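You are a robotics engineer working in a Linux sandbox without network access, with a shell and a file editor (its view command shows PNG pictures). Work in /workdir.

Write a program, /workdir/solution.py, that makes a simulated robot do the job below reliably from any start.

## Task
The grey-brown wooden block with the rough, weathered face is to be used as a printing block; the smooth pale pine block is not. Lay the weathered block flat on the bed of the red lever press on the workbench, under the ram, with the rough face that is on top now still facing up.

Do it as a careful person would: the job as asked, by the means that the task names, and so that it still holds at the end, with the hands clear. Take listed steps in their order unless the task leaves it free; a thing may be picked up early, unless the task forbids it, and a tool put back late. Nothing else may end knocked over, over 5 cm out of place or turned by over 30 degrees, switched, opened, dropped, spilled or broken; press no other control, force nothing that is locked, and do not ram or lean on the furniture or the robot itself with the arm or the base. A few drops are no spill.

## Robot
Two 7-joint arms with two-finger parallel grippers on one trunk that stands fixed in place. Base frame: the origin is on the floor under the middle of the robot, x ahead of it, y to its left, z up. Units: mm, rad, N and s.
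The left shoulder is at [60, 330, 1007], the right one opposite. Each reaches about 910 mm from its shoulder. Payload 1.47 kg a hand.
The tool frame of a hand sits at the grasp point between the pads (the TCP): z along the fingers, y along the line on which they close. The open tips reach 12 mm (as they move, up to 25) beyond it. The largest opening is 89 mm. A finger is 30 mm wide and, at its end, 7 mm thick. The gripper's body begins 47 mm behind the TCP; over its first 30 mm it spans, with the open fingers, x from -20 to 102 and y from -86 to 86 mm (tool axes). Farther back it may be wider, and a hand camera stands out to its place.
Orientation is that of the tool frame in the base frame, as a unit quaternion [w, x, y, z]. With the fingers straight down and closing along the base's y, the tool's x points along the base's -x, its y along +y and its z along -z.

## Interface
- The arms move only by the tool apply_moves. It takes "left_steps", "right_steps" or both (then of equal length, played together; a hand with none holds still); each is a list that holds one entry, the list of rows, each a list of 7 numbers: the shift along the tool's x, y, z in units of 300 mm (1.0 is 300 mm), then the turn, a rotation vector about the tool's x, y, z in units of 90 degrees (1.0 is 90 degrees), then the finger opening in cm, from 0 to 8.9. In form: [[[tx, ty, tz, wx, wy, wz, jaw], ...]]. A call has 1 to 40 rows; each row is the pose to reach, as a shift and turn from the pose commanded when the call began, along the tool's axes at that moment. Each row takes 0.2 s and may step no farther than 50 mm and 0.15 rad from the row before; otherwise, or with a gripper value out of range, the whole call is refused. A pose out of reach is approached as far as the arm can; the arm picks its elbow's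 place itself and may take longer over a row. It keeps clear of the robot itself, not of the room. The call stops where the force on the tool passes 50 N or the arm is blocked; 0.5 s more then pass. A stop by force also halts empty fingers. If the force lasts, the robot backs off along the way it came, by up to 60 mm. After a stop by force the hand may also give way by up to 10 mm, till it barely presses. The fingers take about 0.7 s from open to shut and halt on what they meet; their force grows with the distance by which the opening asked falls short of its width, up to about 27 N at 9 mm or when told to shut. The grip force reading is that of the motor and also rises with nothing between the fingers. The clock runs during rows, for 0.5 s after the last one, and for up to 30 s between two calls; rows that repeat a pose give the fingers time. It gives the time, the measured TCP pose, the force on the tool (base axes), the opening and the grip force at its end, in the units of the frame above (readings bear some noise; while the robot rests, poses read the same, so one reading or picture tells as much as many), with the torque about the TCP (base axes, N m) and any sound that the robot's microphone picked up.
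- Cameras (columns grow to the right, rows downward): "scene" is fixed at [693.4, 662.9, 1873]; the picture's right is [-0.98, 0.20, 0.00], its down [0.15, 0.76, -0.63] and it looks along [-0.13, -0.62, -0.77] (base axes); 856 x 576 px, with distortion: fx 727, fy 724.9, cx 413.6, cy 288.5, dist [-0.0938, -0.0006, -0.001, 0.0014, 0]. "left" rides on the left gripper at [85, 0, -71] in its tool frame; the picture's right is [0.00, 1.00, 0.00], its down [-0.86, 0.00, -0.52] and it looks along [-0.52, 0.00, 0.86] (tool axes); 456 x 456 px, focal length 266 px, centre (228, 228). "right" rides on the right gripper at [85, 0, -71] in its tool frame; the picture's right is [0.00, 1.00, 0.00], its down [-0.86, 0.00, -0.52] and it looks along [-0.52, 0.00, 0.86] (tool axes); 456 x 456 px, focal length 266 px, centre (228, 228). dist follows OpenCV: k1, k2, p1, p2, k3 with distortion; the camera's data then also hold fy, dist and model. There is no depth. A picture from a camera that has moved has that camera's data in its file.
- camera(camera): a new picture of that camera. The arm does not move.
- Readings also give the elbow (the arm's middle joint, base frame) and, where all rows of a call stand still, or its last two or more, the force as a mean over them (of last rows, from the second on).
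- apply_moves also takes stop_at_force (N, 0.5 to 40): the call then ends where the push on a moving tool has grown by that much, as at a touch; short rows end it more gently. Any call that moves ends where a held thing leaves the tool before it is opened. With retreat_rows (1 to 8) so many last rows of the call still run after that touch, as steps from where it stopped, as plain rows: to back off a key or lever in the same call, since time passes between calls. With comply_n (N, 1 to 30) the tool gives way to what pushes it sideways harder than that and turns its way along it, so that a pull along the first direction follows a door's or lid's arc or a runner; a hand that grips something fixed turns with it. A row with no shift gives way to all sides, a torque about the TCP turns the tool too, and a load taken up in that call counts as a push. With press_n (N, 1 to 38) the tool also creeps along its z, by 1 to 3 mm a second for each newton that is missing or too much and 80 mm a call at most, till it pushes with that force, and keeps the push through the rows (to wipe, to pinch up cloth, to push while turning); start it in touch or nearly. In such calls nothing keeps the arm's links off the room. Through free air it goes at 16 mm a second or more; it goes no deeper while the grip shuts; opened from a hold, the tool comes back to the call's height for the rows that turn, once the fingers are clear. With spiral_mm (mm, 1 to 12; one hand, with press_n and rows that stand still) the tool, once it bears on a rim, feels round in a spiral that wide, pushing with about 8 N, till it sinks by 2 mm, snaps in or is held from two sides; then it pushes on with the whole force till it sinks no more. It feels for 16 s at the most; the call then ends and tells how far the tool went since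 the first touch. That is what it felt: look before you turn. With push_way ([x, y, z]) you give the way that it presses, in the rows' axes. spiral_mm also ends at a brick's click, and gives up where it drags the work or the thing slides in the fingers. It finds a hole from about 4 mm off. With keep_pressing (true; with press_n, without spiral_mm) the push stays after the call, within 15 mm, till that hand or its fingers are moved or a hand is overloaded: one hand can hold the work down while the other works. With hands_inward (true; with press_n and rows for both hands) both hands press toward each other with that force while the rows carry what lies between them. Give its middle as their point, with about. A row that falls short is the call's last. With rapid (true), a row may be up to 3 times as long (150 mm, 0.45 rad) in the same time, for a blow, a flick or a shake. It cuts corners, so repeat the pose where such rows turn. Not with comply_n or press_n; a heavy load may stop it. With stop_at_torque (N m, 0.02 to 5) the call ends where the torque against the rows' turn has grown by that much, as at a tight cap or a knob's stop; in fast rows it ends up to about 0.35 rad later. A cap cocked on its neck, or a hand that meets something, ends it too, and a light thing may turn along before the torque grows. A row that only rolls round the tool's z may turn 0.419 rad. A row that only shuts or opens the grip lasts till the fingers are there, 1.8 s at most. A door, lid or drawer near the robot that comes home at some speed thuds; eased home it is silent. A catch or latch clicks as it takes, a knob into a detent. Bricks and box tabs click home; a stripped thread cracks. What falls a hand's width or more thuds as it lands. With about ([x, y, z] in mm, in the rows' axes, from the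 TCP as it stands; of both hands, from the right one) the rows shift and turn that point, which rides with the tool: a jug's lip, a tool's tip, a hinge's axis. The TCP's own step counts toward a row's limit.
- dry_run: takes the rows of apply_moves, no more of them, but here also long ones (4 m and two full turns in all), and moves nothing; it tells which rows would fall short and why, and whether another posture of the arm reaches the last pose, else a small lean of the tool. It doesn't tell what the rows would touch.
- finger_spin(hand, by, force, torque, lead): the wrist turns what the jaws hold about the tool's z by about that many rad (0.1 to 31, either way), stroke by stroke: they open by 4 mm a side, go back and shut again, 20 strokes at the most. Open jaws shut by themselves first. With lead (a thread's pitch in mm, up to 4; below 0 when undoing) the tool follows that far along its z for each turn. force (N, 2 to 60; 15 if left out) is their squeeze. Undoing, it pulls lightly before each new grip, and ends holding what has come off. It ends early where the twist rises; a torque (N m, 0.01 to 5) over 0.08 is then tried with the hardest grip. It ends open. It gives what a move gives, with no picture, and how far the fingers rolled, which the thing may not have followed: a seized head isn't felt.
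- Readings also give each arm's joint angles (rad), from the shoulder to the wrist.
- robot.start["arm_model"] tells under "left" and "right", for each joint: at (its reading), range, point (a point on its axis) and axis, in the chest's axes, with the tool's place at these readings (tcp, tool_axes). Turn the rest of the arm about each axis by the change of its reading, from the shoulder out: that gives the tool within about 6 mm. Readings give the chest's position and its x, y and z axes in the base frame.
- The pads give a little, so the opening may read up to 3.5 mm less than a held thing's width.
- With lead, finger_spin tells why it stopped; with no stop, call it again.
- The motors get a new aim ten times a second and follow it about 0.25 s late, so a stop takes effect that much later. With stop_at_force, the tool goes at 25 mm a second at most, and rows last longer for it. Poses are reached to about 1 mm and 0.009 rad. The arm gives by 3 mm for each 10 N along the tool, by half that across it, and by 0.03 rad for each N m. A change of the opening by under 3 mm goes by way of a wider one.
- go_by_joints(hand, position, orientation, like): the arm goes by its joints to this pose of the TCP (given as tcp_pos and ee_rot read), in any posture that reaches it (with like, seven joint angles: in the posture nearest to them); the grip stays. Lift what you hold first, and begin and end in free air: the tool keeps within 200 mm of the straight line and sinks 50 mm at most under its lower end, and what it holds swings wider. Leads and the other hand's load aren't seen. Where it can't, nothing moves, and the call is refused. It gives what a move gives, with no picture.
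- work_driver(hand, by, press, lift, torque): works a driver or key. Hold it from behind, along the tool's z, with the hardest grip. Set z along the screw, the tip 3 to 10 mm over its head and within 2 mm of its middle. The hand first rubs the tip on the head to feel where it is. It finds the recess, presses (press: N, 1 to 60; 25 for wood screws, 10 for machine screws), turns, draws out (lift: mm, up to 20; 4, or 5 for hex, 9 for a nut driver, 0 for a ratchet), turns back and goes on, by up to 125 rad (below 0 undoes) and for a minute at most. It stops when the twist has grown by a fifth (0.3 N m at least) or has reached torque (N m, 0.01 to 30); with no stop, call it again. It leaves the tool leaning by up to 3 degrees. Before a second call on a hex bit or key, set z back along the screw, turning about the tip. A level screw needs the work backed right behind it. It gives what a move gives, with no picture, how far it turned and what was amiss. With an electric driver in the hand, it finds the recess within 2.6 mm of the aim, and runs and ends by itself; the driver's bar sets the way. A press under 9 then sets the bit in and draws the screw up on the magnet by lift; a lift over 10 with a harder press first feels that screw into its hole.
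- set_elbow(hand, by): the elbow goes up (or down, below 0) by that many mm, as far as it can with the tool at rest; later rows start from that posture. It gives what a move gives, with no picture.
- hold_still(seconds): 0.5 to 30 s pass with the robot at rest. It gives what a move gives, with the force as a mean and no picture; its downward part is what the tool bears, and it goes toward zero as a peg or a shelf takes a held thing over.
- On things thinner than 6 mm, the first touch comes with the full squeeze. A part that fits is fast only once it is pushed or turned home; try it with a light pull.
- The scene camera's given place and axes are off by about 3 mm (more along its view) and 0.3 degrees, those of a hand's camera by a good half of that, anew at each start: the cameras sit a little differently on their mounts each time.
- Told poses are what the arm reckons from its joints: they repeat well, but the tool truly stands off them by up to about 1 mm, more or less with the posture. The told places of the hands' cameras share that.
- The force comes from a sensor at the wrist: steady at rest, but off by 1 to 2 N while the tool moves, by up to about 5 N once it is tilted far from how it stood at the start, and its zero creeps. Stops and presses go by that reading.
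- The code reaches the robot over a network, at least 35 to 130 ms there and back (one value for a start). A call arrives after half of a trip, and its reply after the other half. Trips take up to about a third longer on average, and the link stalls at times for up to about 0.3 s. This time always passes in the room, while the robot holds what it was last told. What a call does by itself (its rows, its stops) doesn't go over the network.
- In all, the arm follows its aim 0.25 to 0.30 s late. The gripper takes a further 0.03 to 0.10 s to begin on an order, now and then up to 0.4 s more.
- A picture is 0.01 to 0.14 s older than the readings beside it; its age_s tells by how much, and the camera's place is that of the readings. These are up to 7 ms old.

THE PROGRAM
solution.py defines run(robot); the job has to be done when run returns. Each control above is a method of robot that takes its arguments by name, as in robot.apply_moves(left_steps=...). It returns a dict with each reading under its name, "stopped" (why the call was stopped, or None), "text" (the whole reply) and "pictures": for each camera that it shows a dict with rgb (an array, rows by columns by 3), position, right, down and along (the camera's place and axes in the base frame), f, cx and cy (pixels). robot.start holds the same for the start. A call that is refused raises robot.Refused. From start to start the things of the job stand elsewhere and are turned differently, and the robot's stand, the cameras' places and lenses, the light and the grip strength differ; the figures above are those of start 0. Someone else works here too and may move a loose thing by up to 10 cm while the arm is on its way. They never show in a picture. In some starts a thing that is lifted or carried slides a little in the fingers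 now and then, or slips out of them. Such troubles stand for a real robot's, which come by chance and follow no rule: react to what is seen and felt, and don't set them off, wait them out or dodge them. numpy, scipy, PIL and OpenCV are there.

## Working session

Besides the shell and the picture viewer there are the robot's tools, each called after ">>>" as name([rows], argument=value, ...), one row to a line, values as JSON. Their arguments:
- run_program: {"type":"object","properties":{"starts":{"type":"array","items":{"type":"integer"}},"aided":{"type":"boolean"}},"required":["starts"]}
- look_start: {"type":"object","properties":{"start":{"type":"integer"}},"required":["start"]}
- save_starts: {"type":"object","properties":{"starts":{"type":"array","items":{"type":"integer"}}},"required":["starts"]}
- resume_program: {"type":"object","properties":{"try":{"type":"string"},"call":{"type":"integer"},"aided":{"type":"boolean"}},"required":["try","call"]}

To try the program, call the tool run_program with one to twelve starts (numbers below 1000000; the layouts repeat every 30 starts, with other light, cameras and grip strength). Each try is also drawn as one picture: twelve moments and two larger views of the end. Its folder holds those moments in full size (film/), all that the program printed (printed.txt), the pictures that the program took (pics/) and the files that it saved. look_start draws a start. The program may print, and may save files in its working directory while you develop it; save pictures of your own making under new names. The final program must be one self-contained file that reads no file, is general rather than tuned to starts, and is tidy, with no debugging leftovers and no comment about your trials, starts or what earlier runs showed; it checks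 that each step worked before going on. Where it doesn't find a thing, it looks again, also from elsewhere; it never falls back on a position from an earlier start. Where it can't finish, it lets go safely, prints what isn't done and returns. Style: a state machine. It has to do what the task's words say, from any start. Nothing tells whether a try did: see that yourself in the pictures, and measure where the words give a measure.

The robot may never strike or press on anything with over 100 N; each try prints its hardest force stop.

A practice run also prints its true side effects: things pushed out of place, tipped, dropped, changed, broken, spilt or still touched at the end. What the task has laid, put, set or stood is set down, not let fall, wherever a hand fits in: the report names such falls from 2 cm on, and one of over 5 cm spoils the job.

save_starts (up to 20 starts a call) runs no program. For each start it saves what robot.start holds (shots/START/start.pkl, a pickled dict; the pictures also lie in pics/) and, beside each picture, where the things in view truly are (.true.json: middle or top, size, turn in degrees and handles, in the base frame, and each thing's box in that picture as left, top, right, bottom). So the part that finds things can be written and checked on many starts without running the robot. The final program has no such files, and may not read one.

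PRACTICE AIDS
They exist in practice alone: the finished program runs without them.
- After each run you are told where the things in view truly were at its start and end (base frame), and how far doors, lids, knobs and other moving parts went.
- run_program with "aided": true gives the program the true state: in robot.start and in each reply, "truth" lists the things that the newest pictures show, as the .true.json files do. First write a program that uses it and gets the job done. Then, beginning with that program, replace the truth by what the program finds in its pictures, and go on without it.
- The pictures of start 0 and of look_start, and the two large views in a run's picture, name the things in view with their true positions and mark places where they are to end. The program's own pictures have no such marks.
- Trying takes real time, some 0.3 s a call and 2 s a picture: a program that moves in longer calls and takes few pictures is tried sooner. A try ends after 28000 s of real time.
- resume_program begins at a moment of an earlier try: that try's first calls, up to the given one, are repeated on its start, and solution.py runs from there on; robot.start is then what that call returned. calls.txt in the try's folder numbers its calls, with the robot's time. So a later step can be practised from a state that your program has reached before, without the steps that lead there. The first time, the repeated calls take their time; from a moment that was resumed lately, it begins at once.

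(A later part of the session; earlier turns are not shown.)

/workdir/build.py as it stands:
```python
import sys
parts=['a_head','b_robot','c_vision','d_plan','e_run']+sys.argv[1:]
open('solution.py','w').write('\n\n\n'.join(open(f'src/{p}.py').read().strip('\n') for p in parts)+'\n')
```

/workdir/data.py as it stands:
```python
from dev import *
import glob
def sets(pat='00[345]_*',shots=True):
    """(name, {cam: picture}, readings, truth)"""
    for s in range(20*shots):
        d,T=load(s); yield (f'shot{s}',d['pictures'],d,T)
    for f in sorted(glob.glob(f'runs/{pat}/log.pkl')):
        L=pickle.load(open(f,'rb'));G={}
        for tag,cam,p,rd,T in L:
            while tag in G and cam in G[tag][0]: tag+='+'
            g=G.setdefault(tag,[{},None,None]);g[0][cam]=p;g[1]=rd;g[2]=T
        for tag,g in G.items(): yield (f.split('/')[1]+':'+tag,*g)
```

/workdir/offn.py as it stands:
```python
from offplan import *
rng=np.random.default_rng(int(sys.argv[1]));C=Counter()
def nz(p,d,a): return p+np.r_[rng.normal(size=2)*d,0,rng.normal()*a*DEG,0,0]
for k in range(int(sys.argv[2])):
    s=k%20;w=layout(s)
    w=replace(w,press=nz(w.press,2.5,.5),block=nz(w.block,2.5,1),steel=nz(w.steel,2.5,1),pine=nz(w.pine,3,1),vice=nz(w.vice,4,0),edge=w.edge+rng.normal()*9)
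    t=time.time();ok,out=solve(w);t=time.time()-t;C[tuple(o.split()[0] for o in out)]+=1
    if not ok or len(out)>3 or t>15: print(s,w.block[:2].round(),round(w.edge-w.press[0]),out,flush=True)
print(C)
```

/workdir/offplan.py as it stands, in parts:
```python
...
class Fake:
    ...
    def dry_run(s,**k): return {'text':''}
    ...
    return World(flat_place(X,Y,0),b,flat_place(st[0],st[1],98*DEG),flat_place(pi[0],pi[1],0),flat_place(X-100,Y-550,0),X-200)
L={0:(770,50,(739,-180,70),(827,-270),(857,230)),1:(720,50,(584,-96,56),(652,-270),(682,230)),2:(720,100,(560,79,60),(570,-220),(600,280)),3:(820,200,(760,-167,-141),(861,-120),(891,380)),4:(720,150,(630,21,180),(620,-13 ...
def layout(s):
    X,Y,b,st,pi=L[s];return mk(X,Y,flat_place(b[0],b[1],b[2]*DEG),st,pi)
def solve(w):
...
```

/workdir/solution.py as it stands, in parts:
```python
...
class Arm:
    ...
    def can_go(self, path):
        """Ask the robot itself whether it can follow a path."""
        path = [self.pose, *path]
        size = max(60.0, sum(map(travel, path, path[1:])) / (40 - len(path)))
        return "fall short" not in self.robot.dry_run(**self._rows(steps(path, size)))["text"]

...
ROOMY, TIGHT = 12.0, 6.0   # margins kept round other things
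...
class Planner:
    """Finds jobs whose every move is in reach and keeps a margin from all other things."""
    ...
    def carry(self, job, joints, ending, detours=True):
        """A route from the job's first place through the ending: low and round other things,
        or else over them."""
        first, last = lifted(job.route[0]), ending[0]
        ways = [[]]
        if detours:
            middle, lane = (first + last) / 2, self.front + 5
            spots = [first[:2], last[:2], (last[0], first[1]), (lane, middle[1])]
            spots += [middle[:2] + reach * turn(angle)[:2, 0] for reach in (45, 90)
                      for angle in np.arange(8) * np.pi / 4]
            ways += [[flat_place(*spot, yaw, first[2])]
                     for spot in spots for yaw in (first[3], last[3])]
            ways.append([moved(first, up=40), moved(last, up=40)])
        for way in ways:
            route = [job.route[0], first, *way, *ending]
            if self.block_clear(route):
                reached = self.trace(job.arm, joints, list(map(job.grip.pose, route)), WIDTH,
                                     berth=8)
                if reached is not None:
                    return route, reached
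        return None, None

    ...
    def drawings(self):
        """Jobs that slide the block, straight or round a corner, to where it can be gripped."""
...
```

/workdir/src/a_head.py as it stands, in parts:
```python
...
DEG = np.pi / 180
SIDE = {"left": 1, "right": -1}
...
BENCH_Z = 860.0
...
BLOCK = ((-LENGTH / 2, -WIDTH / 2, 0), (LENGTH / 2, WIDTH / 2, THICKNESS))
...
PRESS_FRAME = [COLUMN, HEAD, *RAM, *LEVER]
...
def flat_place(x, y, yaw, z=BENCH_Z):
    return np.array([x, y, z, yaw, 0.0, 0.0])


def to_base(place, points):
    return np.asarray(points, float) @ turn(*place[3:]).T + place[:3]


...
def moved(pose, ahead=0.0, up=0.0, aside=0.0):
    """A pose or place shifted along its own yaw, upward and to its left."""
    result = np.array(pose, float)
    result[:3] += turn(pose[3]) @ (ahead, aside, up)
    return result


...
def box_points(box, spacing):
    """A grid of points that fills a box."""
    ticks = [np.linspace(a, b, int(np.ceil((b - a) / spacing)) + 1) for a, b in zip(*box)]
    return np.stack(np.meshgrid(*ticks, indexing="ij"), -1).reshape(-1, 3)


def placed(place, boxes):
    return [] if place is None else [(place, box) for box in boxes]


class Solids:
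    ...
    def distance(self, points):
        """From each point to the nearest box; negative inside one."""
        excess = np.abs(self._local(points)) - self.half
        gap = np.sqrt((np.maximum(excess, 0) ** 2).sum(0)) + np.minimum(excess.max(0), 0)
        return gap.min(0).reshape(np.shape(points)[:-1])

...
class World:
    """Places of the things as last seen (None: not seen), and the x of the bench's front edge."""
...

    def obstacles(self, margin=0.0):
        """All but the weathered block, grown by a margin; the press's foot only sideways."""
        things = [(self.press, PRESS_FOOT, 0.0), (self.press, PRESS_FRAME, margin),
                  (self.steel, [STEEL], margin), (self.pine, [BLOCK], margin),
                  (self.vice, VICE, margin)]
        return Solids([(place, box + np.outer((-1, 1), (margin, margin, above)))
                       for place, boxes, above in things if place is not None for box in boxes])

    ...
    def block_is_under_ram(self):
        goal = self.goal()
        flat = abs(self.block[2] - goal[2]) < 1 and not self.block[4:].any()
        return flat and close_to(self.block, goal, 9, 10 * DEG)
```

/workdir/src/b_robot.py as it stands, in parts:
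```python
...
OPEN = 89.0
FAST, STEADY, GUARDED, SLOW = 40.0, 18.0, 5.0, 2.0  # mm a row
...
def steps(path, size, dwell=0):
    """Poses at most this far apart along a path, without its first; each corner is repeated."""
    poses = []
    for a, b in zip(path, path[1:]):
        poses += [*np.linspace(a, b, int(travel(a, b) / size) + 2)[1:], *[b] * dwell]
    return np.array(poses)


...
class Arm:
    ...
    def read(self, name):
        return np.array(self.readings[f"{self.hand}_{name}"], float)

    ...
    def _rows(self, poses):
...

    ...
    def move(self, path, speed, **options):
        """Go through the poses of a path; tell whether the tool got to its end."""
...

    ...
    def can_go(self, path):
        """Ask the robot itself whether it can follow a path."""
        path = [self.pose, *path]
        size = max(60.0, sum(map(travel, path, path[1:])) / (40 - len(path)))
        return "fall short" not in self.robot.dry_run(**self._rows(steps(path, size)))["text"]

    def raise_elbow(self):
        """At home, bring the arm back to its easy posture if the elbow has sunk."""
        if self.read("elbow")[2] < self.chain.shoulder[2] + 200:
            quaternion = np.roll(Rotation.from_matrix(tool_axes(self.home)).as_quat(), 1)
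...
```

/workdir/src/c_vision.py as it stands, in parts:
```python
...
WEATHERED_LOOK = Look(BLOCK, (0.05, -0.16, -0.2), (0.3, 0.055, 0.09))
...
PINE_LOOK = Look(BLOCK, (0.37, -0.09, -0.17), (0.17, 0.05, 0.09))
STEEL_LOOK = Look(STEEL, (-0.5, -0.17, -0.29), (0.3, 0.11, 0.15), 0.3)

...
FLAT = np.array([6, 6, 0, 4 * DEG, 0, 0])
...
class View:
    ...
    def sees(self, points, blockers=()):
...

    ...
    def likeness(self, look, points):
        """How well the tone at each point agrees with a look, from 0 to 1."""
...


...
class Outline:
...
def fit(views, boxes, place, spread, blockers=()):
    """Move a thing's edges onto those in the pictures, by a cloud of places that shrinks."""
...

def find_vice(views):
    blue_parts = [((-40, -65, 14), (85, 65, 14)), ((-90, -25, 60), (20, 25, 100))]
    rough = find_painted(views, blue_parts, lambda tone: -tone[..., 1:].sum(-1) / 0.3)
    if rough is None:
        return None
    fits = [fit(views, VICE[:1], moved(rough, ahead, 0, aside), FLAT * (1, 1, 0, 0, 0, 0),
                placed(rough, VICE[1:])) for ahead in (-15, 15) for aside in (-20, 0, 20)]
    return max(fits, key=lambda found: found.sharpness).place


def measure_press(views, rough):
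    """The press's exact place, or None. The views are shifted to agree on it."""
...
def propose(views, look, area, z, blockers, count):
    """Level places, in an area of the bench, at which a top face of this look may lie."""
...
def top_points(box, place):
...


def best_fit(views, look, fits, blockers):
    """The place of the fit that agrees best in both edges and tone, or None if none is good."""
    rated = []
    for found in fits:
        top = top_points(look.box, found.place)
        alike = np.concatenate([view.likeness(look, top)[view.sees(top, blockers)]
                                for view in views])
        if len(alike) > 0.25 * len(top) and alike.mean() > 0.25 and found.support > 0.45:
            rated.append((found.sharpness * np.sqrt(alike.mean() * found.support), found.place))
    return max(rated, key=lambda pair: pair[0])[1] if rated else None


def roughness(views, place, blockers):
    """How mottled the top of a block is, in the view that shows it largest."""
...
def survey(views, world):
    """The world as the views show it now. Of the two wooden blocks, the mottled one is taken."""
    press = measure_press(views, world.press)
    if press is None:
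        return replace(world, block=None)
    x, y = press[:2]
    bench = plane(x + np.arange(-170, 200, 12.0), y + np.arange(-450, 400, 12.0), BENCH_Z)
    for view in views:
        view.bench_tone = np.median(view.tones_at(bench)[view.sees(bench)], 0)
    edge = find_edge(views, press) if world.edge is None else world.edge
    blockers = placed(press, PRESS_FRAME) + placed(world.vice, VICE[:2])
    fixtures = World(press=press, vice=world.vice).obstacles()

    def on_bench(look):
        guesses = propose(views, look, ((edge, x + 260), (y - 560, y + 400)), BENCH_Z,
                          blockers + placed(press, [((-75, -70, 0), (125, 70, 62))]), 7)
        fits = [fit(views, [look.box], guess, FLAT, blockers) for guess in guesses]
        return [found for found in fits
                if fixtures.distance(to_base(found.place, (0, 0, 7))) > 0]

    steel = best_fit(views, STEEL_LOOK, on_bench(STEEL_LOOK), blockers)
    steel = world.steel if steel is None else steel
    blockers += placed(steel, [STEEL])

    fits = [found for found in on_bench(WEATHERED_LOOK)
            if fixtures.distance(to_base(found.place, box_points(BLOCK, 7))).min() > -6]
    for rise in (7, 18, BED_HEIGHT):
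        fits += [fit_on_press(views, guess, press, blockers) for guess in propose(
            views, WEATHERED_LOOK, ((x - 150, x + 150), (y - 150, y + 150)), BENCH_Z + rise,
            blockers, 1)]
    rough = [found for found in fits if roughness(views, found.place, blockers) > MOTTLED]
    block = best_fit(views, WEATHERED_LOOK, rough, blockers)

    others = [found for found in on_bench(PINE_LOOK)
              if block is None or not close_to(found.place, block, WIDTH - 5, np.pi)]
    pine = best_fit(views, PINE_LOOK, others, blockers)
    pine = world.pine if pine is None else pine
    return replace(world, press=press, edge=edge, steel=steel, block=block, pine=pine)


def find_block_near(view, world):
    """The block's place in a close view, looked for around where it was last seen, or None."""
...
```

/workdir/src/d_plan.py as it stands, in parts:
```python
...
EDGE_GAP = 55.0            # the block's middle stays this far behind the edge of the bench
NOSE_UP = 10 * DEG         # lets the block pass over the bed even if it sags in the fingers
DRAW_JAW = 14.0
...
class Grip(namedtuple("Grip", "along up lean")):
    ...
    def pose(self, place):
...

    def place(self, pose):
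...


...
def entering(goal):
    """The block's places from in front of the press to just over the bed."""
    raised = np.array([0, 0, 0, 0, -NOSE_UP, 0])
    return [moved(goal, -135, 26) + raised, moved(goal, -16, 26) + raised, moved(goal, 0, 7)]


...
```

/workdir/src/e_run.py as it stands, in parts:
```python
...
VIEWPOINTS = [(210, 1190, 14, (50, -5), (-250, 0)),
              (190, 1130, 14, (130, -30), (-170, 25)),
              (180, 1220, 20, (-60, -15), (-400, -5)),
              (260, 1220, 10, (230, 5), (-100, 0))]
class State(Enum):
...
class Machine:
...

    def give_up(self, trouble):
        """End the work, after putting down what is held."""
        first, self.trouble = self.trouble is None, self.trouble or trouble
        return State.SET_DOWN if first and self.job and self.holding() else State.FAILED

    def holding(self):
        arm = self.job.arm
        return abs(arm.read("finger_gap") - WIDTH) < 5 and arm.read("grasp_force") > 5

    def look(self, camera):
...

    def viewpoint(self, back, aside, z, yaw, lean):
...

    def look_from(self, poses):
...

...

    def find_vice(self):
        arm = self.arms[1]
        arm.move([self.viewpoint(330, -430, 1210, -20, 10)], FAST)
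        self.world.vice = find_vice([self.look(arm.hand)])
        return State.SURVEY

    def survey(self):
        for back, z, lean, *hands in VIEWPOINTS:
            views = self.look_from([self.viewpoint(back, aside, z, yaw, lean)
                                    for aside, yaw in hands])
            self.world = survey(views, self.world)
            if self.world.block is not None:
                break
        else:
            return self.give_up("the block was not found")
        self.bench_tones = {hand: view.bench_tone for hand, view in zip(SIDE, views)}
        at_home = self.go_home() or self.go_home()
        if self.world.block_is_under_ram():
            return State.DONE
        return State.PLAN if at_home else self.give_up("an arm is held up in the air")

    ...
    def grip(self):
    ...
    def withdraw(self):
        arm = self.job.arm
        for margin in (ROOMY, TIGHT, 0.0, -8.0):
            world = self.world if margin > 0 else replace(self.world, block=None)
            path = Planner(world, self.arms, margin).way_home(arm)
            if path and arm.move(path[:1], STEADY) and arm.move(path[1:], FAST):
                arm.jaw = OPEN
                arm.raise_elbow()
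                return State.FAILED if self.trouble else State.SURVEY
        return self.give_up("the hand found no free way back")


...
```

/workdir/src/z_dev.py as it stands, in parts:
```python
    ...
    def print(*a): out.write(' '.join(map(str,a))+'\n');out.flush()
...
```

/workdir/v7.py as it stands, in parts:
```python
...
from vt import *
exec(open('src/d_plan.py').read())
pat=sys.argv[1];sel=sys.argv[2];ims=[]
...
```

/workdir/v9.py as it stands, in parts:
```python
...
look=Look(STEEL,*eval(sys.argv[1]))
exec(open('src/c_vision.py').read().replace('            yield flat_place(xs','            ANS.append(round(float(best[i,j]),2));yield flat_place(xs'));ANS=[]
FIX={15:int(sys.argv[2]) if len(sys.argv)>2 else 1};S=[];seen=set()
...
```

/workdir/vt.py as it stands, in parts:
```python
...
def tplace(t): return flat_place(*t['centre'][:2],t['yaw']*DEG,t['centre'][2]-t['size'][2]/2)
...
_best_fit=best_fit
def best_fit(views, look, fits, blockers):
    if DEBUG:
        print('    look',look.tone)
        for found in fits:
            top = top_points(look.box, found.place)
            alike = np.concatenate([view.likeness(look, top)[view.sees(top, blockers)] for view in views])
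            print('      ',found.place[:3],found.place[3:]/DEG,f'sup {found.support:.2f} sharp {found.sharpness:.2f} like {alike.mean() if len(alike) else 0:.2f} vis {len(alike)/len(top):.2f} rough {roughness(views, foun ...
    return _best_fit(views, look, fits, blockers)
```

```bash
cd /workdir && python - <<'E'
p='src/c_vision.py';s=open(p).read()
s=s.replace("(-0.5, -0.17, -0.29), (0.3, 0.11, 0.15), 0.3)","(-0.45, -0.17, -0.29), (0.25, 0.11, 0.15), 0.3)")
old=s[s.index('    def on_bench(look)'):s.index('    steel = world.steel if')]
new='''    def on_bench(look, asides=(0,)):
        guesses = propose(views, look, ((edge, x + 260), (y - 560, y + 400)), BENCH_Z,
                          blockers + placed(press, [((-75, -70, 0), (125, 70, 62))]), 6)
        fits = [fit(views, [look.box], moved(guess, aside=aside), FLAT, blockers)
                for guess in guesses for aside in asides]
        return [found for found in fits
                if fixtures.distance(to_base(found.place, (0, 0, 7))) > 0]

    # A flank of the steel block can pass for its top, so fits also start to either side.
    steel = best_fit(views, STEEL_LOOK, on_bench(STEEL_LOOK, (-22, 0, 22)), blockers)
'''
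s=s.replace(old,new)
s=s.replace("alike.mean() > 0.25 and found.support > 0.45:","alike.mean() > 0.25 and found.support > look.support:")
s=s.replace('''    """The world as the views show it now. Of the two wooden blocks, the mottled one is taken."""
    press = measure_press(views, world.press)
    if press is None:
        return replace(world, block=None)
''','''    """The world with the places that the views show; what they miss keeps its place.
    Of the two wooden blocks, the mottled one is the weathered block."""
    press = measure_press(views, world.press)
    if press is None:
        return world
''')
s=s.replace('''    block = best_fit(views, WEATHERED_LOOK, rough, blockers)
''','''    block = best_fit(views, WEATHERED_LOOK, rough, blockers, world.block)
''')
s=s.replace('''on_bench(STEEL_LOOK, (-22, 0, 22)), blockers)
    steel = world.steel if steel is None else steel
''','''on_bench(STEEL_LOOK, (-22, 0, 22)), blockers, world.steel)
''')
s=s.replace('''others, blockers)
    pine = world.pine if pine is None else pine
''','''others, blockers, world.pine)
''')
s=s.replace('''def best_fit(views, look, fits, blockers):
    """The place of the fit that agrees best in both edges and tone, or None if none is good."""''','''def best_fit(views, look, fits, blockers, default=None):
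    """The place of the fit that agrees best in both edges and tone, if any is good enough."""''')
s=s.replace("pair[0])[1] if rated else None","pair[0])[1] if rated else default")
open(p,'w').write(s)

p='src/a_head.py';s=open(p).read()
s=s.replace('''    def obstacles(self, margin''','''    def all_seen(self):
        return all(place is not None for place in (self.block, self.steel, self.pine))

    def obstacles(self, margin''')
open(p,'w').write(s)

p='src/e_run.py';s=open(p).read()
old=s[s.index('    def find_vice'):s.index('        at_home = ')]
new='''    def find_vice(self):
        arm = self.arms[1]
        for aside, yaw in ((-430, -20), (-540, 0)):
            if self.world.vice is None:
                arm.move([self.viewpoint(330, aside, 1210, yaw, 10)], FAST)
                self.world.vice = find_vice([self.look(arm.hand)])
        return State.SURVEY

    def survey(self):
        self.world.block = None
        for back, z, lean, *hands in VIEWPOINTS:
            if not self.world.all_seen():
                views = self.look_from([self.viewpoint(back, aside, z, yaw, lean)
                                        for aside, yaw in hands])
                self.world = survey(views, self.world)
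                self.bench_tones = {hand: view.bench_tone for hand, view in zip(SIDE, views)}
'''
s=s.replace(old,new)
s=s.replace('''        if self.world.block_is_under_ram():
            return State.DONE
''','''        if self.world.block is None:
            return self.give_up("it was not found on the bench")
        if self.world.block_is_under_ram():
            return State.DONE
''')
open(p,'w').write(s)
s=open('vt.py').read()
s=s.replace("def best_fit(views, look, fits, blockers):","RATE=[]\ndef best_fit(views, look, fits, blockers, default=None):\n    RATE.append([(f,np.concatenate([v.likeness(look, top_points(look.box, f.place))[v.sees(top_points(look.box, f.place), blockers)] for v in views]+[[0]]).mean()) for f in fits])").replace("_best_fit(views, look, fits, blockers)","_best_fit(views, look, fits, blockers, default)")
open('vt.py','w').write(s)
s=open('offplan.py').read()
s=s.replace("(740,-220),(770,280)","(752,-220),(782,280)").replace("(760,-170),(790,330)","(781,-170),(811,330)").replace("(810,-220),(840,280)","(828,-220),(858,280)")
open('offplan.py','w').write(s)
E
cat > v10.py <<'E'
# whole survey over all logged surveys, with margins
from vt import *
from offplan import layout
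from multiprocessing import Pool
S=[]
for pat in sys.argv[1:]:
  for name,P,rd,T in sets(pat,False):
    if 'survey' not in name or 'left' not in P or 'right' not in P: continue
    k=name.split(':')[0];n=sum(a[0].startswith(k+':') for a in S)
    if n<8: S.append((name,P,rd,T))
def one(i):
    name,P,rd,T=S[i]
    s=int(re.search(r'start(\d+)',name)[1]);L=layout(s%30);x,y=L.press[:2]
    V,A=views(P,rd);H=[V['left'],V['right']];RATE.clear();t=time.time()
    w=survey(H,World(press=flat_place(x+6,y-4,0),vice=L.vice));t=time.time()-t
    out=[]
    for r,p,tr in zip(RATE,(w.steel,w.block,w.pine),(L.steel,tplace(T['weathered block']),L.pine)):
        if p is None: out.append([999,0,0,0,0]);continue
        f,a=[(f,a) for f,a in r if f.place is p][0]
        rate=lambda f,a: f.sharpness*np.sqrt(a*f.support)
        rival=max([rate(g,b) for g,b in r if np.linalg.norm((g.place-p)[:2])>25]+[0])
        out.append([np.linalg.norm(to_base(p,(0,0,14))[:2]-tr[:2]-(w.press-L.press)[:2]),f.support,a,rival/rate(f,a),roughness(H,p,placed(w.press,PRESS_FRAME))])
    return name,np.array(out),t
with Pool(2) as p: R=p.map(one,range(len(S)))
np.set_printoptions(precision=3)
M=np.array([r[1] for r in R]);print(len(R),'time',np.mean([r[2] for r in R]))
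for i,n in enumerate(('steel','block','pine')):
    print(n,'err sup like rival rough');print(np.percentile(M[:,i],[0,3,50,97,100],axis=0))
    for r in R:
        if r[1][i,0]>6: print('   ',r[0],r[1][i])
E
time python v10.py '00[6-9]_*' '01*'
```

```text
156 time 2.525556743144989
steel err sup like rival rough
[[0.185 0.449 0.427 0.    0.007]
 [0.451 0.591 0.451 0.097 0.012]
 [1.992 0.789 0.735 0.5   0.019]
 [4.538 0.939 0.808 0.637 0.029]
 [5.803 0.977 0.826 0.731 0.04 ]]
block err sup like rival rough
[[0.125 0.65  0.417 0.    0.019]
 [0.223 0.794 0.566 0.    0.021]
 [0.993 0.884 0.817 0.355 0.026]
 [2.978 1.    0.907 0.555 0.033]
 [3.383 1.    0.929 0.65  0.034]]
pine err sup like rival rough
[[ 0.31   0.617  0.503  0.219  0.004]
 [ 0.415  0.67   0.519  0.255  0.005]
 [ 1.504  0.832  0.796  0.47   0.006]
 [ 3.633  0.947  0.925  0.67   0.009]
 [13.744  1.     0.95   0.771  0.01 ]]
    010_start68:survey11 [13.744  0.709  0.575  0.771  0.007]
real	3m23.061s
user	6m25.069s
sys	0m9.050s
```

```bash
cd /workdir && grep -H -E '^ +[0-9]+ carry' runs/*/detail.txt | cut -c1-200; grep -H slid runs/*/detail.txt | cut -c1-140
```

```text
runs/007_start34/detail.txt:  28 carry 547 151 931 0 35 gap 42.0 F [ 0.2 -0.3  0.1] stopped in row 8 (left hand): the held thing left the tool;  | true 587 99 881 -180 t6
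runs/007_start34/detail.txt:  53 carry 547 100 924 -0 46 gap 53.2 F [ 0.3  0.2 -0.1]  | true 587 101 881 -180 t6
runs/008_start39/detail.txt:  26 carry 673 -62 927 -112 0 gap 42.0 F [-0.3  0.3  0. ]  | true 677 -66 874 -122 t0
runs/008_start47/detail.txt:  27 carry 547 148 931 0 35 gap 42.1 F [-1.  -0.5 -0.4]  | true 584 119 881 -12 t6
runs/008_start47/detail.txt:  54 carry 539 128 926 -13 38 gap 42.1 F [ 0.6 -0.3 -0.1]  | true 584 117 881 -13 t6
runs/008_start38/detail.txt:      slid 38.1 579 101 902 -0 -0 0 [ 2.2  0.1 -3.8] tilt 5 58.0 27.5 [-0.6 -0.1 -0.4]
runs/008_start38/detail.txt:      slid 39.6 579 100 916 0 -10 0 [ 1.6  0.3 -4.3] tilt 5 58.0 27.8 [-0.5 -0.1 -0.9]
runs/008_start38/detail.txt:      slid 42.0 697 101 916 -0 -10 0 [ 2.4  0.4 -3.6] tilt 5 58.0 27.8 [-0.6  0.  -0.7]
runs/008_start38/detail.txt:      slid 45.1 713 101 898 0 -0 0 [ 2.4  0.3 -4.2] tilt 5 58.0 27.8 [-0.3  0.1  0.8]
runs/008_start39/detail.txt:      slid 26.0 673 -62 903 -112 0 0 [  2.8   5.2 -42.7] tilt 0 42.0 0.0 [-0.3  0.3  0. ]
runs/008_start39/detail.txt:      slid 54.9 675 -65 902 -121 -0 0 [ 1.6 -0.3 -5. ] tilt 0 58.0 22.6 [ 0.  -0.3 -0.7]
runs/008_start39/detail.txt:      slid 59.5 694 -38 902 -180 0 0 [  1.3  -0.4 -11.2] tilt 1 58.0 22.5 [ 0.   0.  -0.6]
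runs/008_start39/detail.txt:      slid 60.7 693 -38 880 -180 0 0 [  1.3  -0.5 -11.2] tilt 1 58.0 22.8 [-0.3  0.1 -0.6]
runs/008_start47/detail.txt:      slid 27.1 581 148 902 0 -0 0 [  3.1 -29.  -34.7] tilt 6 42.1 0.1 [-1.  -0.5 -0.4]
runs/008_start47/detail.txt:      slid 54.1 585 118 903 -13 -8 0 [ -3.9  -1.1 -35.8] tilt 6 42.1 0.0 [ 0.6 -0.3 -0.1]
runs/008_start47/detail.txt:      slid 78.8 585 115 901 -14 -7 0 [ 1.   0.9 -2.7] tilt 6 58.0 28.1 [ 0.7 -0.2 -0.9]
runs/008_start47/detail.txt:      slid 80.6 581 149 902 -0 0 0 [ 0.6  0.5 -2.8] tilt 2 58.0 28.4 [ 0.6 -0.3 -1. ]
runs/008_start47/detail.txt:      slid 82.2 581 150 916 -0 -10 0 [ 1.5  0.1 -3. ] tilt 8 58.0 28.6 [ 0.9 -0.2 -0.8]
runs/008_start47/detail.txt:      slid 85.2 701 150 917 0 -10 0 [ 0.7  0.4 -3. ] tilt 8 58.0 28.4 [ 0.6  0.  -0.9]
runs/008_start47/detail.txt:      slid 88.3 717 147 897 -0 -0 0 [ 0.1  0.5 -3.1] tilt 2 58.0 27.8 [ 0.4  0.2 -0.7]
runs/009_start65/detail.txt:      slid 65.6 703 50 916 0 -10 0 [-2.4  0.7 -5.8] tilt 5 58.1 28.0 [ 0.4  0.5 -1. ]
runs/009_start65/detail.txt:      slid 68.9 719 52 900 -0 -1 0 [-2.5  0.4 -5.7] tilt 5 58.1 28.1 [-0.6  0.5  2.5]
runs/009_start67/detail.txt:      slid 97.8 630 51 916 -0 -10 0 [-0.9 -0.3 -1.9] tilt 7 57.9 21.3 [-0.1 -0.5 -1.1]
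runs/009_start67/detail.txt:      slid 99.9 750 50 916 -0 -10 0 [-0.9  0.1 -3.9] tilt 5 57.9 21.2 [-0.1  0.  -0.9]
runs/009_start67/detail.txt:      slid 103.1 766 51 898 0 -0 0 [-0.9  0.3 -4.2] tilt 4 57.9 21.9 [-0.3 -0.3 -0.1]
runs/011_start78/detail.txt:      slid 252.8 681 125 901 13 -17 0 [ 6.7 -0.8 -2.7] tilt 18 58.9 23.8 [-0.4 -0.4 -1.1]
runs/011_start78/detail.txt:      slid 255.1 629 103 903 0 -0 0 [ 7.2 -1.  -2.7] tilt 2 58.9 23.3 [ 0.6  0.  -0.9]
runs/011_start78/detail.txt:      slid 256.5 628 103 916 0 -10 0 [ 6.6 -0.8 -2.6] tilt 11 58.9 24.0 [ 0.7  0.4 -1. ]
```

```bash
cd /workdir && python - <<'E'
p='src/d_plan.py';s=open(p).read()
s=s.replace("NOSE_UP = 10 * DEG ","NOSE_UP = 12 * DEG ")
s=s.replace("moved(goal, -135, 26) + raised, moved(goal, -16, 26) + raised","moved(goal, -135, 17) + raised, moved(goal, -16, 25) + raised")
open(p,'w').write(s)

p='src/b_robot.py';s=open(p).read()
s=s.replace('''        return "fall short" not in self.robot.dry_run(**self._rows(steps(path, size)))["text"]
''','''        try:
            return "fall short" not in self.robot.dry_run(**self._rows(steps(path, size)))["text"]
        except self.robot.Refused:
            return False
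''')
open(p,'w').write(s)

p='src/e_run.py';s=open(p).read()
old=s[s.index('    def give_up'):s.index('    def holding')]
new='''    def give_up(self, trouble):
        """End the work, after one attempt to put down what is held and to take the hand away."""
        first, self.trouble = self.trouble is None, self.trouble or trouble
        if first and self.job:
            return State.SET_DOWN if self.holding() else State.WITHDRAW
        return State.FAILED

'''
s=s.replace(old,new)
s=s.replace('''                arm.jaw = OPEN
                arm.raise_elbow()
''','''                self.job, arm.jaw = None, OPEN
                arm.raise_elbow()
''')
open(p,'w').write(s)
E
(timeout 560 python offn.py 1 120 > on1.txt 2>&1; timeout 300 python offplan.py 5 100 slip > on3.txt 2>&1) & (timeout 560 python offplan.py 7 200 > on2.txt 2>&1) ; wait; cat on[123].txt
```

```text
Counter({('SHIFT', 'LAY'): 59, ('LAY',): 50, ('DRAW', 'LAY'): 6, ('DRAW', 'SHIFT', 'LAY'): 5})
7 [ 890. -222.] [ 120. -272.    0.] [-74.   0.   0.] ['NONE 9.8s']
13 [ 762. -120.] [  42. -220.    0.] [-68.   0.   0.] ['DRAW r j14 a0 y-175 l-40 n2,2 >722,-120,-68 0.1s', 'DRAW r j14 a0 y6 l15 n2,2 >697,-151,-68 0.3s', 'SHIFT r j69 a20 y-68 l0 n2,6 >600,-40,-180 0.3s', 'LAY r j78 a-34 y0 l35 n2,6 0.0s']
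Counter({('SHIFT', 'LAY'): 95, ('LAY',): 85, ('DRAW', 'SHIFT', 'LAY'): 9, ('DRAW', 'LAY'): 9, ('NONE',): 1, ('DRAW', 'DRAW', 'SHIFT', 'LAY'): 1})
Counter({('LAY',): 91, ('SHIFT', 'LAY'): 9})
```

```bash
cd /workdir && cat > offm.py <<'E'
from offplan import *
from multiprocessing import Pool
C=Counter();cases=[]
for s in eval(sys.argv[1]):
    for r in (55,100):
        for a in np.arange(0,360,30)*DEG:
            w=layout(s);w.block[:2]+=r*np.cos(a),r*np.sin(a)
            if w.obstacles().distance(to_base(w.block,box_points(BLOCK,5))).min()<3 or w.block[0]<w.edge+35: continue
            cases.append((s,w.block))
def one(c):
    w=layout(c[0]);w.block=c[1];return solve(w)
with Pool(2) as p:
    for (s,b),(ok,out) in zip(cases,p.imap(one,cases)):
        C[tuple(o.split()[0] for o in out)]+=1
        if not ok or len(out)>3: print(s,b[:2].round(),round(b[3]/DEG),out,flush=True)
print(C)
E
time python offm.py 'range(20)'
```

```text
7 [ 792. -221.] -66 ['DRAW r j14 a0 y-27 l25 n2,2 >752,-151,-66 0.5s', 'DRAW r j14 a0 y2 l15 n2,2 >732,-117,-66 0.7s', 'SHIFT r j78 a0 y-66 l24 n2,4 >650,-90,0 0.1s', 'LAY r j78 a-34 y0 l35 n2,6 0.0s']
7 [ 819. -228.] -66 ['DRAW r j14 a0 y-184 l-40 n2,2 >755,-151,-66 0.8s', 'DRAW r j14 a0 y2 l15 n2,2 >729,-121,-66 0.6s', 'SHIFT r j78 a0 y-66 l24 n2,4 >650,-90,0 0.1s', 'LAY r j78 a-34 y0 l35 n2,6 0.0s']
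Counter({('SHIFT', 'LAY'): 122, ('LAY',): 95, ('DRAW', 'SHIFT', 'LAY'): 18, ('DRAW', 'LAY'): 6, ('DRAW', 'DRAW', 'SHIFT', 'LAY'): 2})
real	0m27.032s
user	0m52.023s
sys	0m0.741s
```

```bash
cd /workdir && cat > src/t5.py <<'E'
_choose=choose_job
N=[0]
def choose_job(world,arms):
    N[0]+=1
    if N[0]<=2:
        for job in itertools.islice((j for j in Planner(world,arms,ROOMY).drawings() if j.contact[4]<(-.5 if N[0]==1 else -.9)),8):
            if job.arm.can_go([*job.approach,job.contact]): return job
            print('dry run says no',job.contact.round(1))
    return _choose(world,arms)
E
python build.py z_dev t5; sed -i 's/^        ways = \[\[\]\]/        ways = [[moved(first, up=40), moved(last, up=40)], []]/' solution.py
```

```text
(no output)
```

>>> run_program(starts=[97,103], aided=true)

```text
start 97: the program ran to its end; ended at 137 s after 62 calls; force stops 0; side effects: none; picture: runs/012_start97/film.png
truly, at the start (base frame, mm): weathered block middle [819.0, -173.0, 874.0], turned -66.0 degrees; arbor press bed top [770.0, 50.0, 890.0], turned -90.0 degrees; arbor press ram middle [770.0, 50.0, 1073.0], slid to -0.0 (shut 0.0, open 65.0); steel block middle [712.0, -270.0, 890.0], turned 98.0 degrees; arbor press lever middle [769.0, 8.0, 1230.0], turned to -0.0 degrees (shut 0.0, open 80.0); vice handle middle [491.0, -500.0, 859.0], turned to 0.0 degrees (shut 0.0, open 1980.0); pine offcut middle [742.0, 230.0, 874.0], turned -180.0 degrees; vice jaw middle [583.0, -500.0, 937.0], slid to 0.0 (shut 0.0, open 33.0)
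truly, at the end (base frame, mm): weathered block middle [765.0, 50.0, 904.0], turned 0.0 degrees; arbor press bed top [770.0, 50.0, 890.0], turned -90.0 degrees; vice jaw middle [583.0, -500.0, 937.0], slid to 0.0 (shut 0.0, open 33.0); vice handle middle [491.0, -500.0, 859.0], turned to 0.0 degrees (shut 0.0, open 1980.0)
truly, parts that move: arbor press ram slides from 0 (shut) to 65 (open) mm: -0 at the start, -0 to -0 on the way, -0 at the end; arbor press lever turns from 0 (shut) to 80 (open) degrees: -0 at the start, -0 to -0 on the way, -0 at the end; vice handle turns from 0 (shut) to 1980 (open) degrees: 0 at the start, 0 to 0 on the way, 0 at the end; vice jaw slides from 0 (shut) to 33 (open) mm: 0 at the start, 0 to 0 on the way, 0 at the end; bearing drawer slides from 0 (shut) to 336 (open) mm: 0 at the start, 0 to 0 on the way, 0 at the end; plumbing drawer slides from 0 (shut) to 336 (open) mm: 0 at the start, 0 to 0 on the way, 0 at the end
Draw the block with the right hand.
The fingertips did not come down on the block.
Draw the block with the right hand.
Lay the block with the right hand.
Done: the weathered block lies flat on the bed, under the ram.

start 103: the program ran to its end; ended at 158 s after 72 calls; force stops 0; side effects: none; picture: runs/012_start103/film.png
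truly, at the start (base frame, mm): weathered block middle [761.0, -124.0, 874.0], turned -132.0 degrees; arbor press bed top [720.0, 100.0, 890.0], turned -90.0 degrees; steel block middle [620.0, -175.0, 890.0], turned 98.0 degrees; arbor press ram middle [720.0, 100.0, 1073.0], slid to -0.0 (shut 0.0, open 65.0); arbor press lever middle [719.0, 58.0, 1230.0], turned to -0.0 degrees (shut 0.0, open 80.0); vice jaw middle [533.0, -450.0, 937.0], slid to 0.0 (shut 0.0, open 33.0); vice handle middle [441.0, -450.0, 859.0], turned to 0.0 degrees (shut 0.0, open 1980.0); pine offcut middle [650.0, 325.0, 874.0], turned -180.0 degrees
truly, at the end (base frame, mm): weathered block middle [714.0, 100.0, 904.0], turned 180.0 degrees; arbor press bed top [720.0, 100.0, 890.0], turned -90.0 degrees; vice jaw middle [533.0, -450.0, 937.0], slid to 0.0 (shut 0.0, open 33.0); vice handle middle [441.0, -450.0, 859.0], turned to 0.0 degrees (shut 0.0, open 1980.0); steel block middle [620.0, -175.0, 890.0], turned 98.0 degrees; pine offcut middle [650.0, 325.0, 874.0], turned -180.0 degrees; arbor press ram middle [720.0, 100.0, 1073.0], slid to -0.0 (shut 0.0, open 65.0); eyelet press lever middle [704.0, 558.0, 1118.0], turned to -0.0 degrees (shut 0.0, open 70.0)
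truly, parts that move: arbor press ram slides from 0 (shut) to 65 (open) mm: -0 at the start, -0 to -0 on the way, -0 at the end; arbor press lever turns from 0 (shut) to 80 (open) degrees: -0 at the start, -0 to -0 on the way, -0 at the end; vice jaw slides from 0 (shut) to 33 (open) mm: 0 at the start, 0 to 0 on the way, 0 at the end; vice handle turns from 0 (shut) to 1980 (open) degrees: 0 at the start, 0 to 0 on the way, 0 at the end; bearing drawer slides from 0 (shut) to 336 (open) mm: 0 at the start, 0 to 0 on the way, 0 at the end; plumbing drawer slides from 0 (shut) to 336 (open) mm: 0 at the start, 0 to 0 on the way, 0 at the end; eyelet press lever turns from 0 (shut) to 70 (open) degrees: -0 at the start, -0 to -0 on the way, -0 at the end
Draw the block with the right hand.
Shift the block with the right hand.
Lay the block with the right hand.
Done: the weathered block lies flat on the bed, under the ram.
```

```bash
cd /workdir && for s in 97 103; do echo == $s; grep -v slid runs/012_start$s/detail.txt ; done; ls runs/012_start97 runs/012_start97/film
```

```text
== 97
  14 survey block 816 -173 860 113 0 0 | true 819 -173 874 -66 t0 766 48 860 0 0 0 st True pi True
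  14 jaw 14.0 along None at 812 -173 917 -180 -40 to 741 -146 860 113 0 0 2
  22 approach 821 -171 860 114 0 0 | true 819 -173 874 -66 t0
  28 draw 817 -172 903 -180 -40 gap 13.7 F [-0.1  1.8 -1.1]  | true 758 -120 874 -65 t0
  48 survey block 755 -121 860 115 0 0 | true 758 -120 874 -65 t0
  48 jaw 14.0 along None at 741 -117 913 -198 -60 to 741 -159 860 115 0 0 2
  58 approach 760 -120 860 115 0 0 | true 758 -120 874 -65 t0
  65 draw 730 -152 913 -198 -61 gap 13.2 F [2.5 3.7 7.1]  | true 742 -153 874 -59 t0
  86 survey block 737 -154 860 120 0 0 | true 740 -154 874 -60 t0
  86 jaw 78.0 along -34 at 721 -125 889 -60 35 to 764 49 897 0 0 0 8
  91 approach 740 -153 860 120 0 0 | true 740 -154 874 -60 t0
  116 set_down 730 49 920 0 35 gap 58.1 F [-0.9  1.4 -0.4] stopped in row 10 (right hand): the force on the tool change | true 765 50 904 0 t0
  136 survey block 762 48 890 0 0 0 | true 765 50 904 0 t0
== 103
  12 survey block 759 -122 860 47 0 0 | true 761 -124 874 -132 t0 718 100 860 0 0 0 st True pi True
  12 jaw 14.0 along None at 754 -123 917 -175 -40 to 719 -122 860 47 0 0 2
  19 approach 761 -122 860 48 0 0 | true 761 -124 874 -132 t0
  26 draw 717 -122 917 -176 -41 gap 13.7 F [3.3 1.1 7.8]  | true 723 -123 874 -133 t0
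  44 survey block 717 -121 860 48 0 0 | true 720 -123 874 -132 t0
  44 jaw 69.0 along 0 at 717 -121 889 -132 -24 to 599 -41 880 -180 -0 -0 6
  80 approach 719 -120 860 48 0 0 | true 720 -123 874 -132 t0
  98 set_down 599 -40 888 -180 -24 gap 58.0 F [0.1 0.3 0.5] stopped in row 9 (right hand): the force on the tool changed | true 597 -40 874 -180 t0
  116 survey block 596 -40 860 -0 0 0 | true 597 -40 874 -180 t0
  116 jaw 78.0 along -34 at 562 -40 889 -0 35 to 715 100 897 0 0 0 8
  120 approach 599 -40 860 0 0 0 | true 597 -40 874 -180 t0
  141 set_down 682 100 919 0 36 gap 58.0 F [-0.6  0.5  0.6] stopped in row 9 (right hand): the force on the tool changed | true 714 100 904 -180 t0
  158 survey block 712 100 890 0 0 0 | true 714 100 904 180 t0
runs/012_start97:
calls.txt
detail.txt
film
film.png
log.pkl
pics
printed.txt
solution.py
texts.txt

runs/012_start97/film:
00_0s.png
01_12s.png
02_27s.png
03_40s.png
04_56s.png
05_74s.png
06_79s.png
07_89s.png
08_100s.png
09_113s.png
10_126s.png
11_137s.png
```

View /workdir/runs/012_start97/film.png

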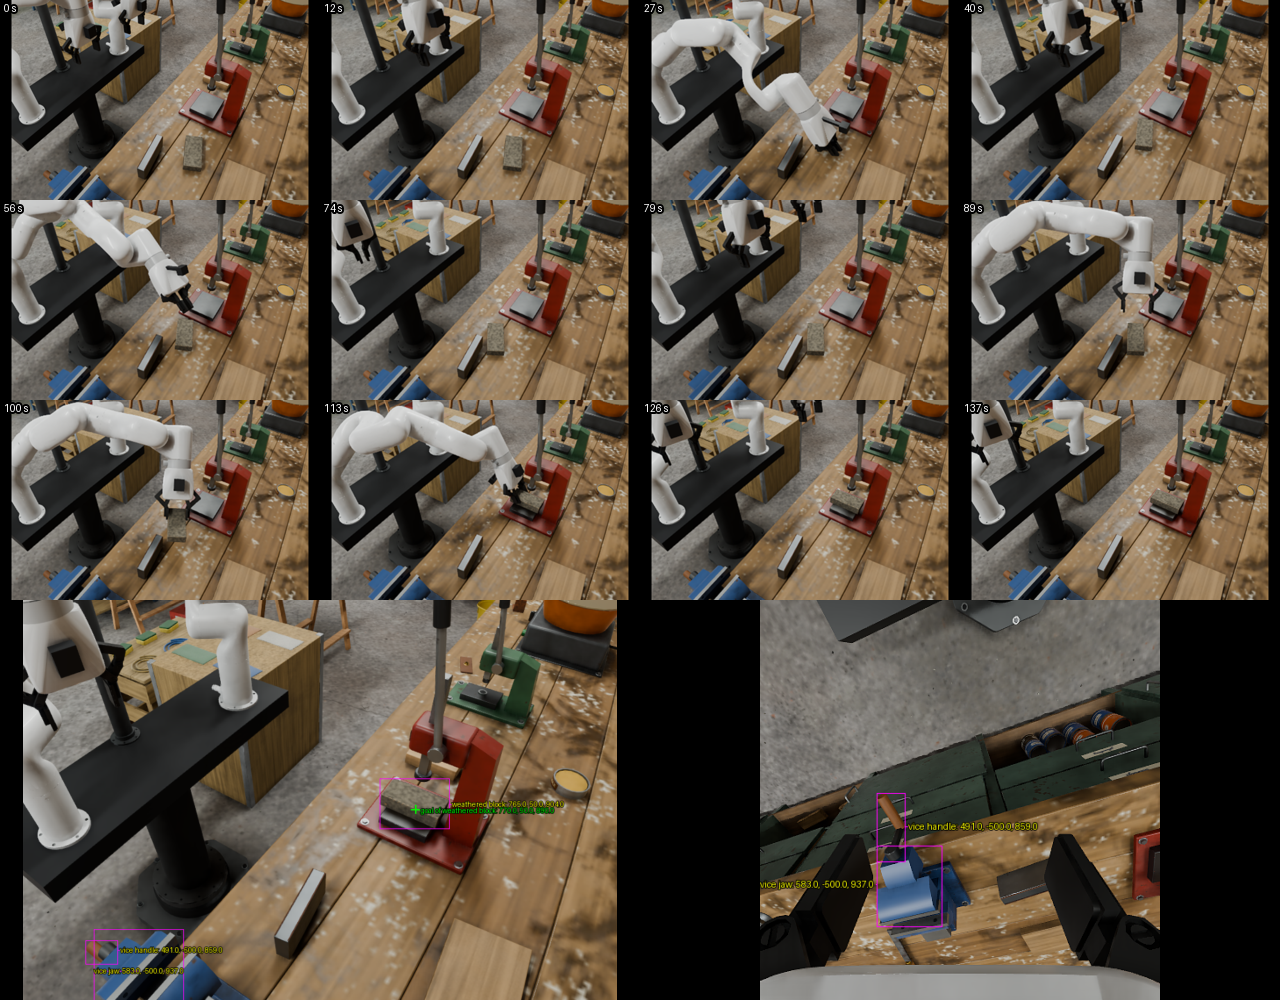

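```bash
cd /workdir && cat > v11.py <<'E'
from vt import *
from multiprocessing import Pool
S=[]
for pat in ('00[7-9]_*','01*'):
  for name,P,rd,T in sets(pat,False):
    if ':grip' in name and rd.get('grip'): S.append((name,P,rd,T))
def one(i):
    name,P,rd,T=S[i];V,A=views(P,rd);(c,v),=V.items();v.bench_tone=rd['tones'][c]
    w=World(**rd['world']);b=w.block;out=[]
    for d in (0,-40,40,70):
        w.block=moved(b,d);s=find_block_near(v,w)
        out.append(None if s is None else round(float(np.linalg.norm((s-b)[:2]))))
    return name,round(rd['grip'][0]),round(rd['grip'][2]/DEG),round(b[2]),out
with Pool(2) as p: R=p.map(one,range(len(S)))
from collections import defaultdict
G=defaultdict(list)
for r in R: G[r[1:3]].append(r[4])
for k,v in G.items(): print(k,*[' '.join('-' if x is None else str(x) for x in o) for o in v],sep=' | ')
E
time python v11.py
```

```text
(-34, 35) | 2 1 2 2 | 2 20 47 40 | 2 2 2 2 | 2 22 22 2 | 2 2 2 2 | 2 - 40 40 | 2 4 4 4 | 5 5 3 5 | 0 24 - - | 1 7 5 7 | 40 - - 40 | 6 6 6 7 | 3 3 3 2 | 2 2 1 1 | 0 0 1 1 | 4 25 - 6 | 4 24 - 57 | - 8 - - | 1 1 2 2 | - 12 3 - | - - - - | 3 29 - - | 3 25 - - | 1 3 - 2 | 4 3 3 3 | 5 28 28 6 | 44 43 42 43 | 1 - - 49 | 5 5 5 7 | 1 21 2 25 | - 7 - 62
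(0, 0) | 0 1 1 1 | 1 1 1 1 | 1 1 1 1 | 0 0 0 0 | 2 2 2 2 | 2 2 2 2 | 0 - - 52 | 2 31 - - | 1 1 1 1 | 3 - - -
(-44, 30) | - - - 1 | - - 19 - | 10 118 - - | 5 8 5 5
(0, -12) | 3 3 3 3
(20, -24) | 3 3 3 3
(-20, 24) | 1 1 1 1
(0, -24) | 4 4 4 4 | 2 63 8 -
(-38, 12) | 3 3 3 3
(-20, -24) | 1 16 15 11
real	0m11.664s
user	0m20.895s
sys	0m0.318s
```

```bash
cd /workdir && cat > src/t6.py <<'E'
def HOOK(m,n,T):
    if n=='carry':
        j=m.job;j.arm.move([j.grip.pose(p) for p in j.route[1:3]],STEADY)
        m.robot.apply_moves(left_steps=[[[1,0,0,0,0,0,5]]])
E
python build.py z_dev t6
```

```text
(no output)
```

>>> run_program(starts=[74], aided=true)

```text
start 74: the program ran to its end; ended at 34 s after 22 calls; force stops 0; side effects: none; picture: runs/013_start74/film.png
truly, at the start (base frame, mm): weathered block middle [691.0, -62.0, 874.0], turned -22.0 degrees; arbor press bed top [720.0, 100.0, 890.0], turned -90.0 degrees; arbor press ram middle [720.0, 100.0, 1073.0], slid to -0.0 (shut 0.0, open 65.0); arbor press lever middle [719.0, 58.0, 1230.0], turned to -0.0 degrees (shut 0.0, open 80.0); vice jaw middle [533.0, -450.0, 937.0], slid to 0.0 (shut 0.0, open 33.0)
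truly, at the end (base frame, mm): weathered block middle [581.0, -62.0, 874.0], turned -23.0 degrees; arbor press bed top [720.0, 100.0, 890.0], turned -90.0 degrees; vice jaw middle [533.0, -450.0, 937.0], slid to 0.0 (shut 0.0, open 33.0); vice handle middle [441.0, -450.0, 859.0], turned to 0.0 degrees (shut 0.0, open 1980.0); arbor press ram middle [720.0, 100.0, 1073.0], slid to -0.0 (shut 0.0, open 65.0); eyelet press lever middle [704.0, 558.0, 1118.0], turned to -0.0 degrees (shut 0.0, open 70.0)
truly, parts that move: arbor press ram slides from 0 (shut) to 65 (open) mm: -0 at the start, -0 to -0 on the way, -0 at the end; arbor press lever turns from 0 (shut) to 80 (open) degrees: -0 at the start, -0 to -0 on the way, -0 at the end; vice jaw slides from 0 (shut) to 33 (open) mm: 0 at the start, 0 to 0 on the way, 0 at the end; vice handle turns from 0 (shut) to 1980 (open) degrees: 0 at the start, 0 to 0 on the way, 0 at the end; eyelet press lever turns from 0 (shut) to 70 (open) degrees: -0 at the start, -0 to -0 on the way, -0 at the end; bearing drawer slides from 0 (shut) to 336 (open) mm: 0 at the start, 0 to 0 on the way, 0 at the end; plumbing drawer slides from 0 (shut) to 336 (open) mm: 0 at the start, 0 to 0 on the way, 0 at the end
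Lay the block with the right hand.
Not done: the weathered block is not seen under the ram; the robot refused a move (row 1 steps farther than a row can; nothing moved).
```

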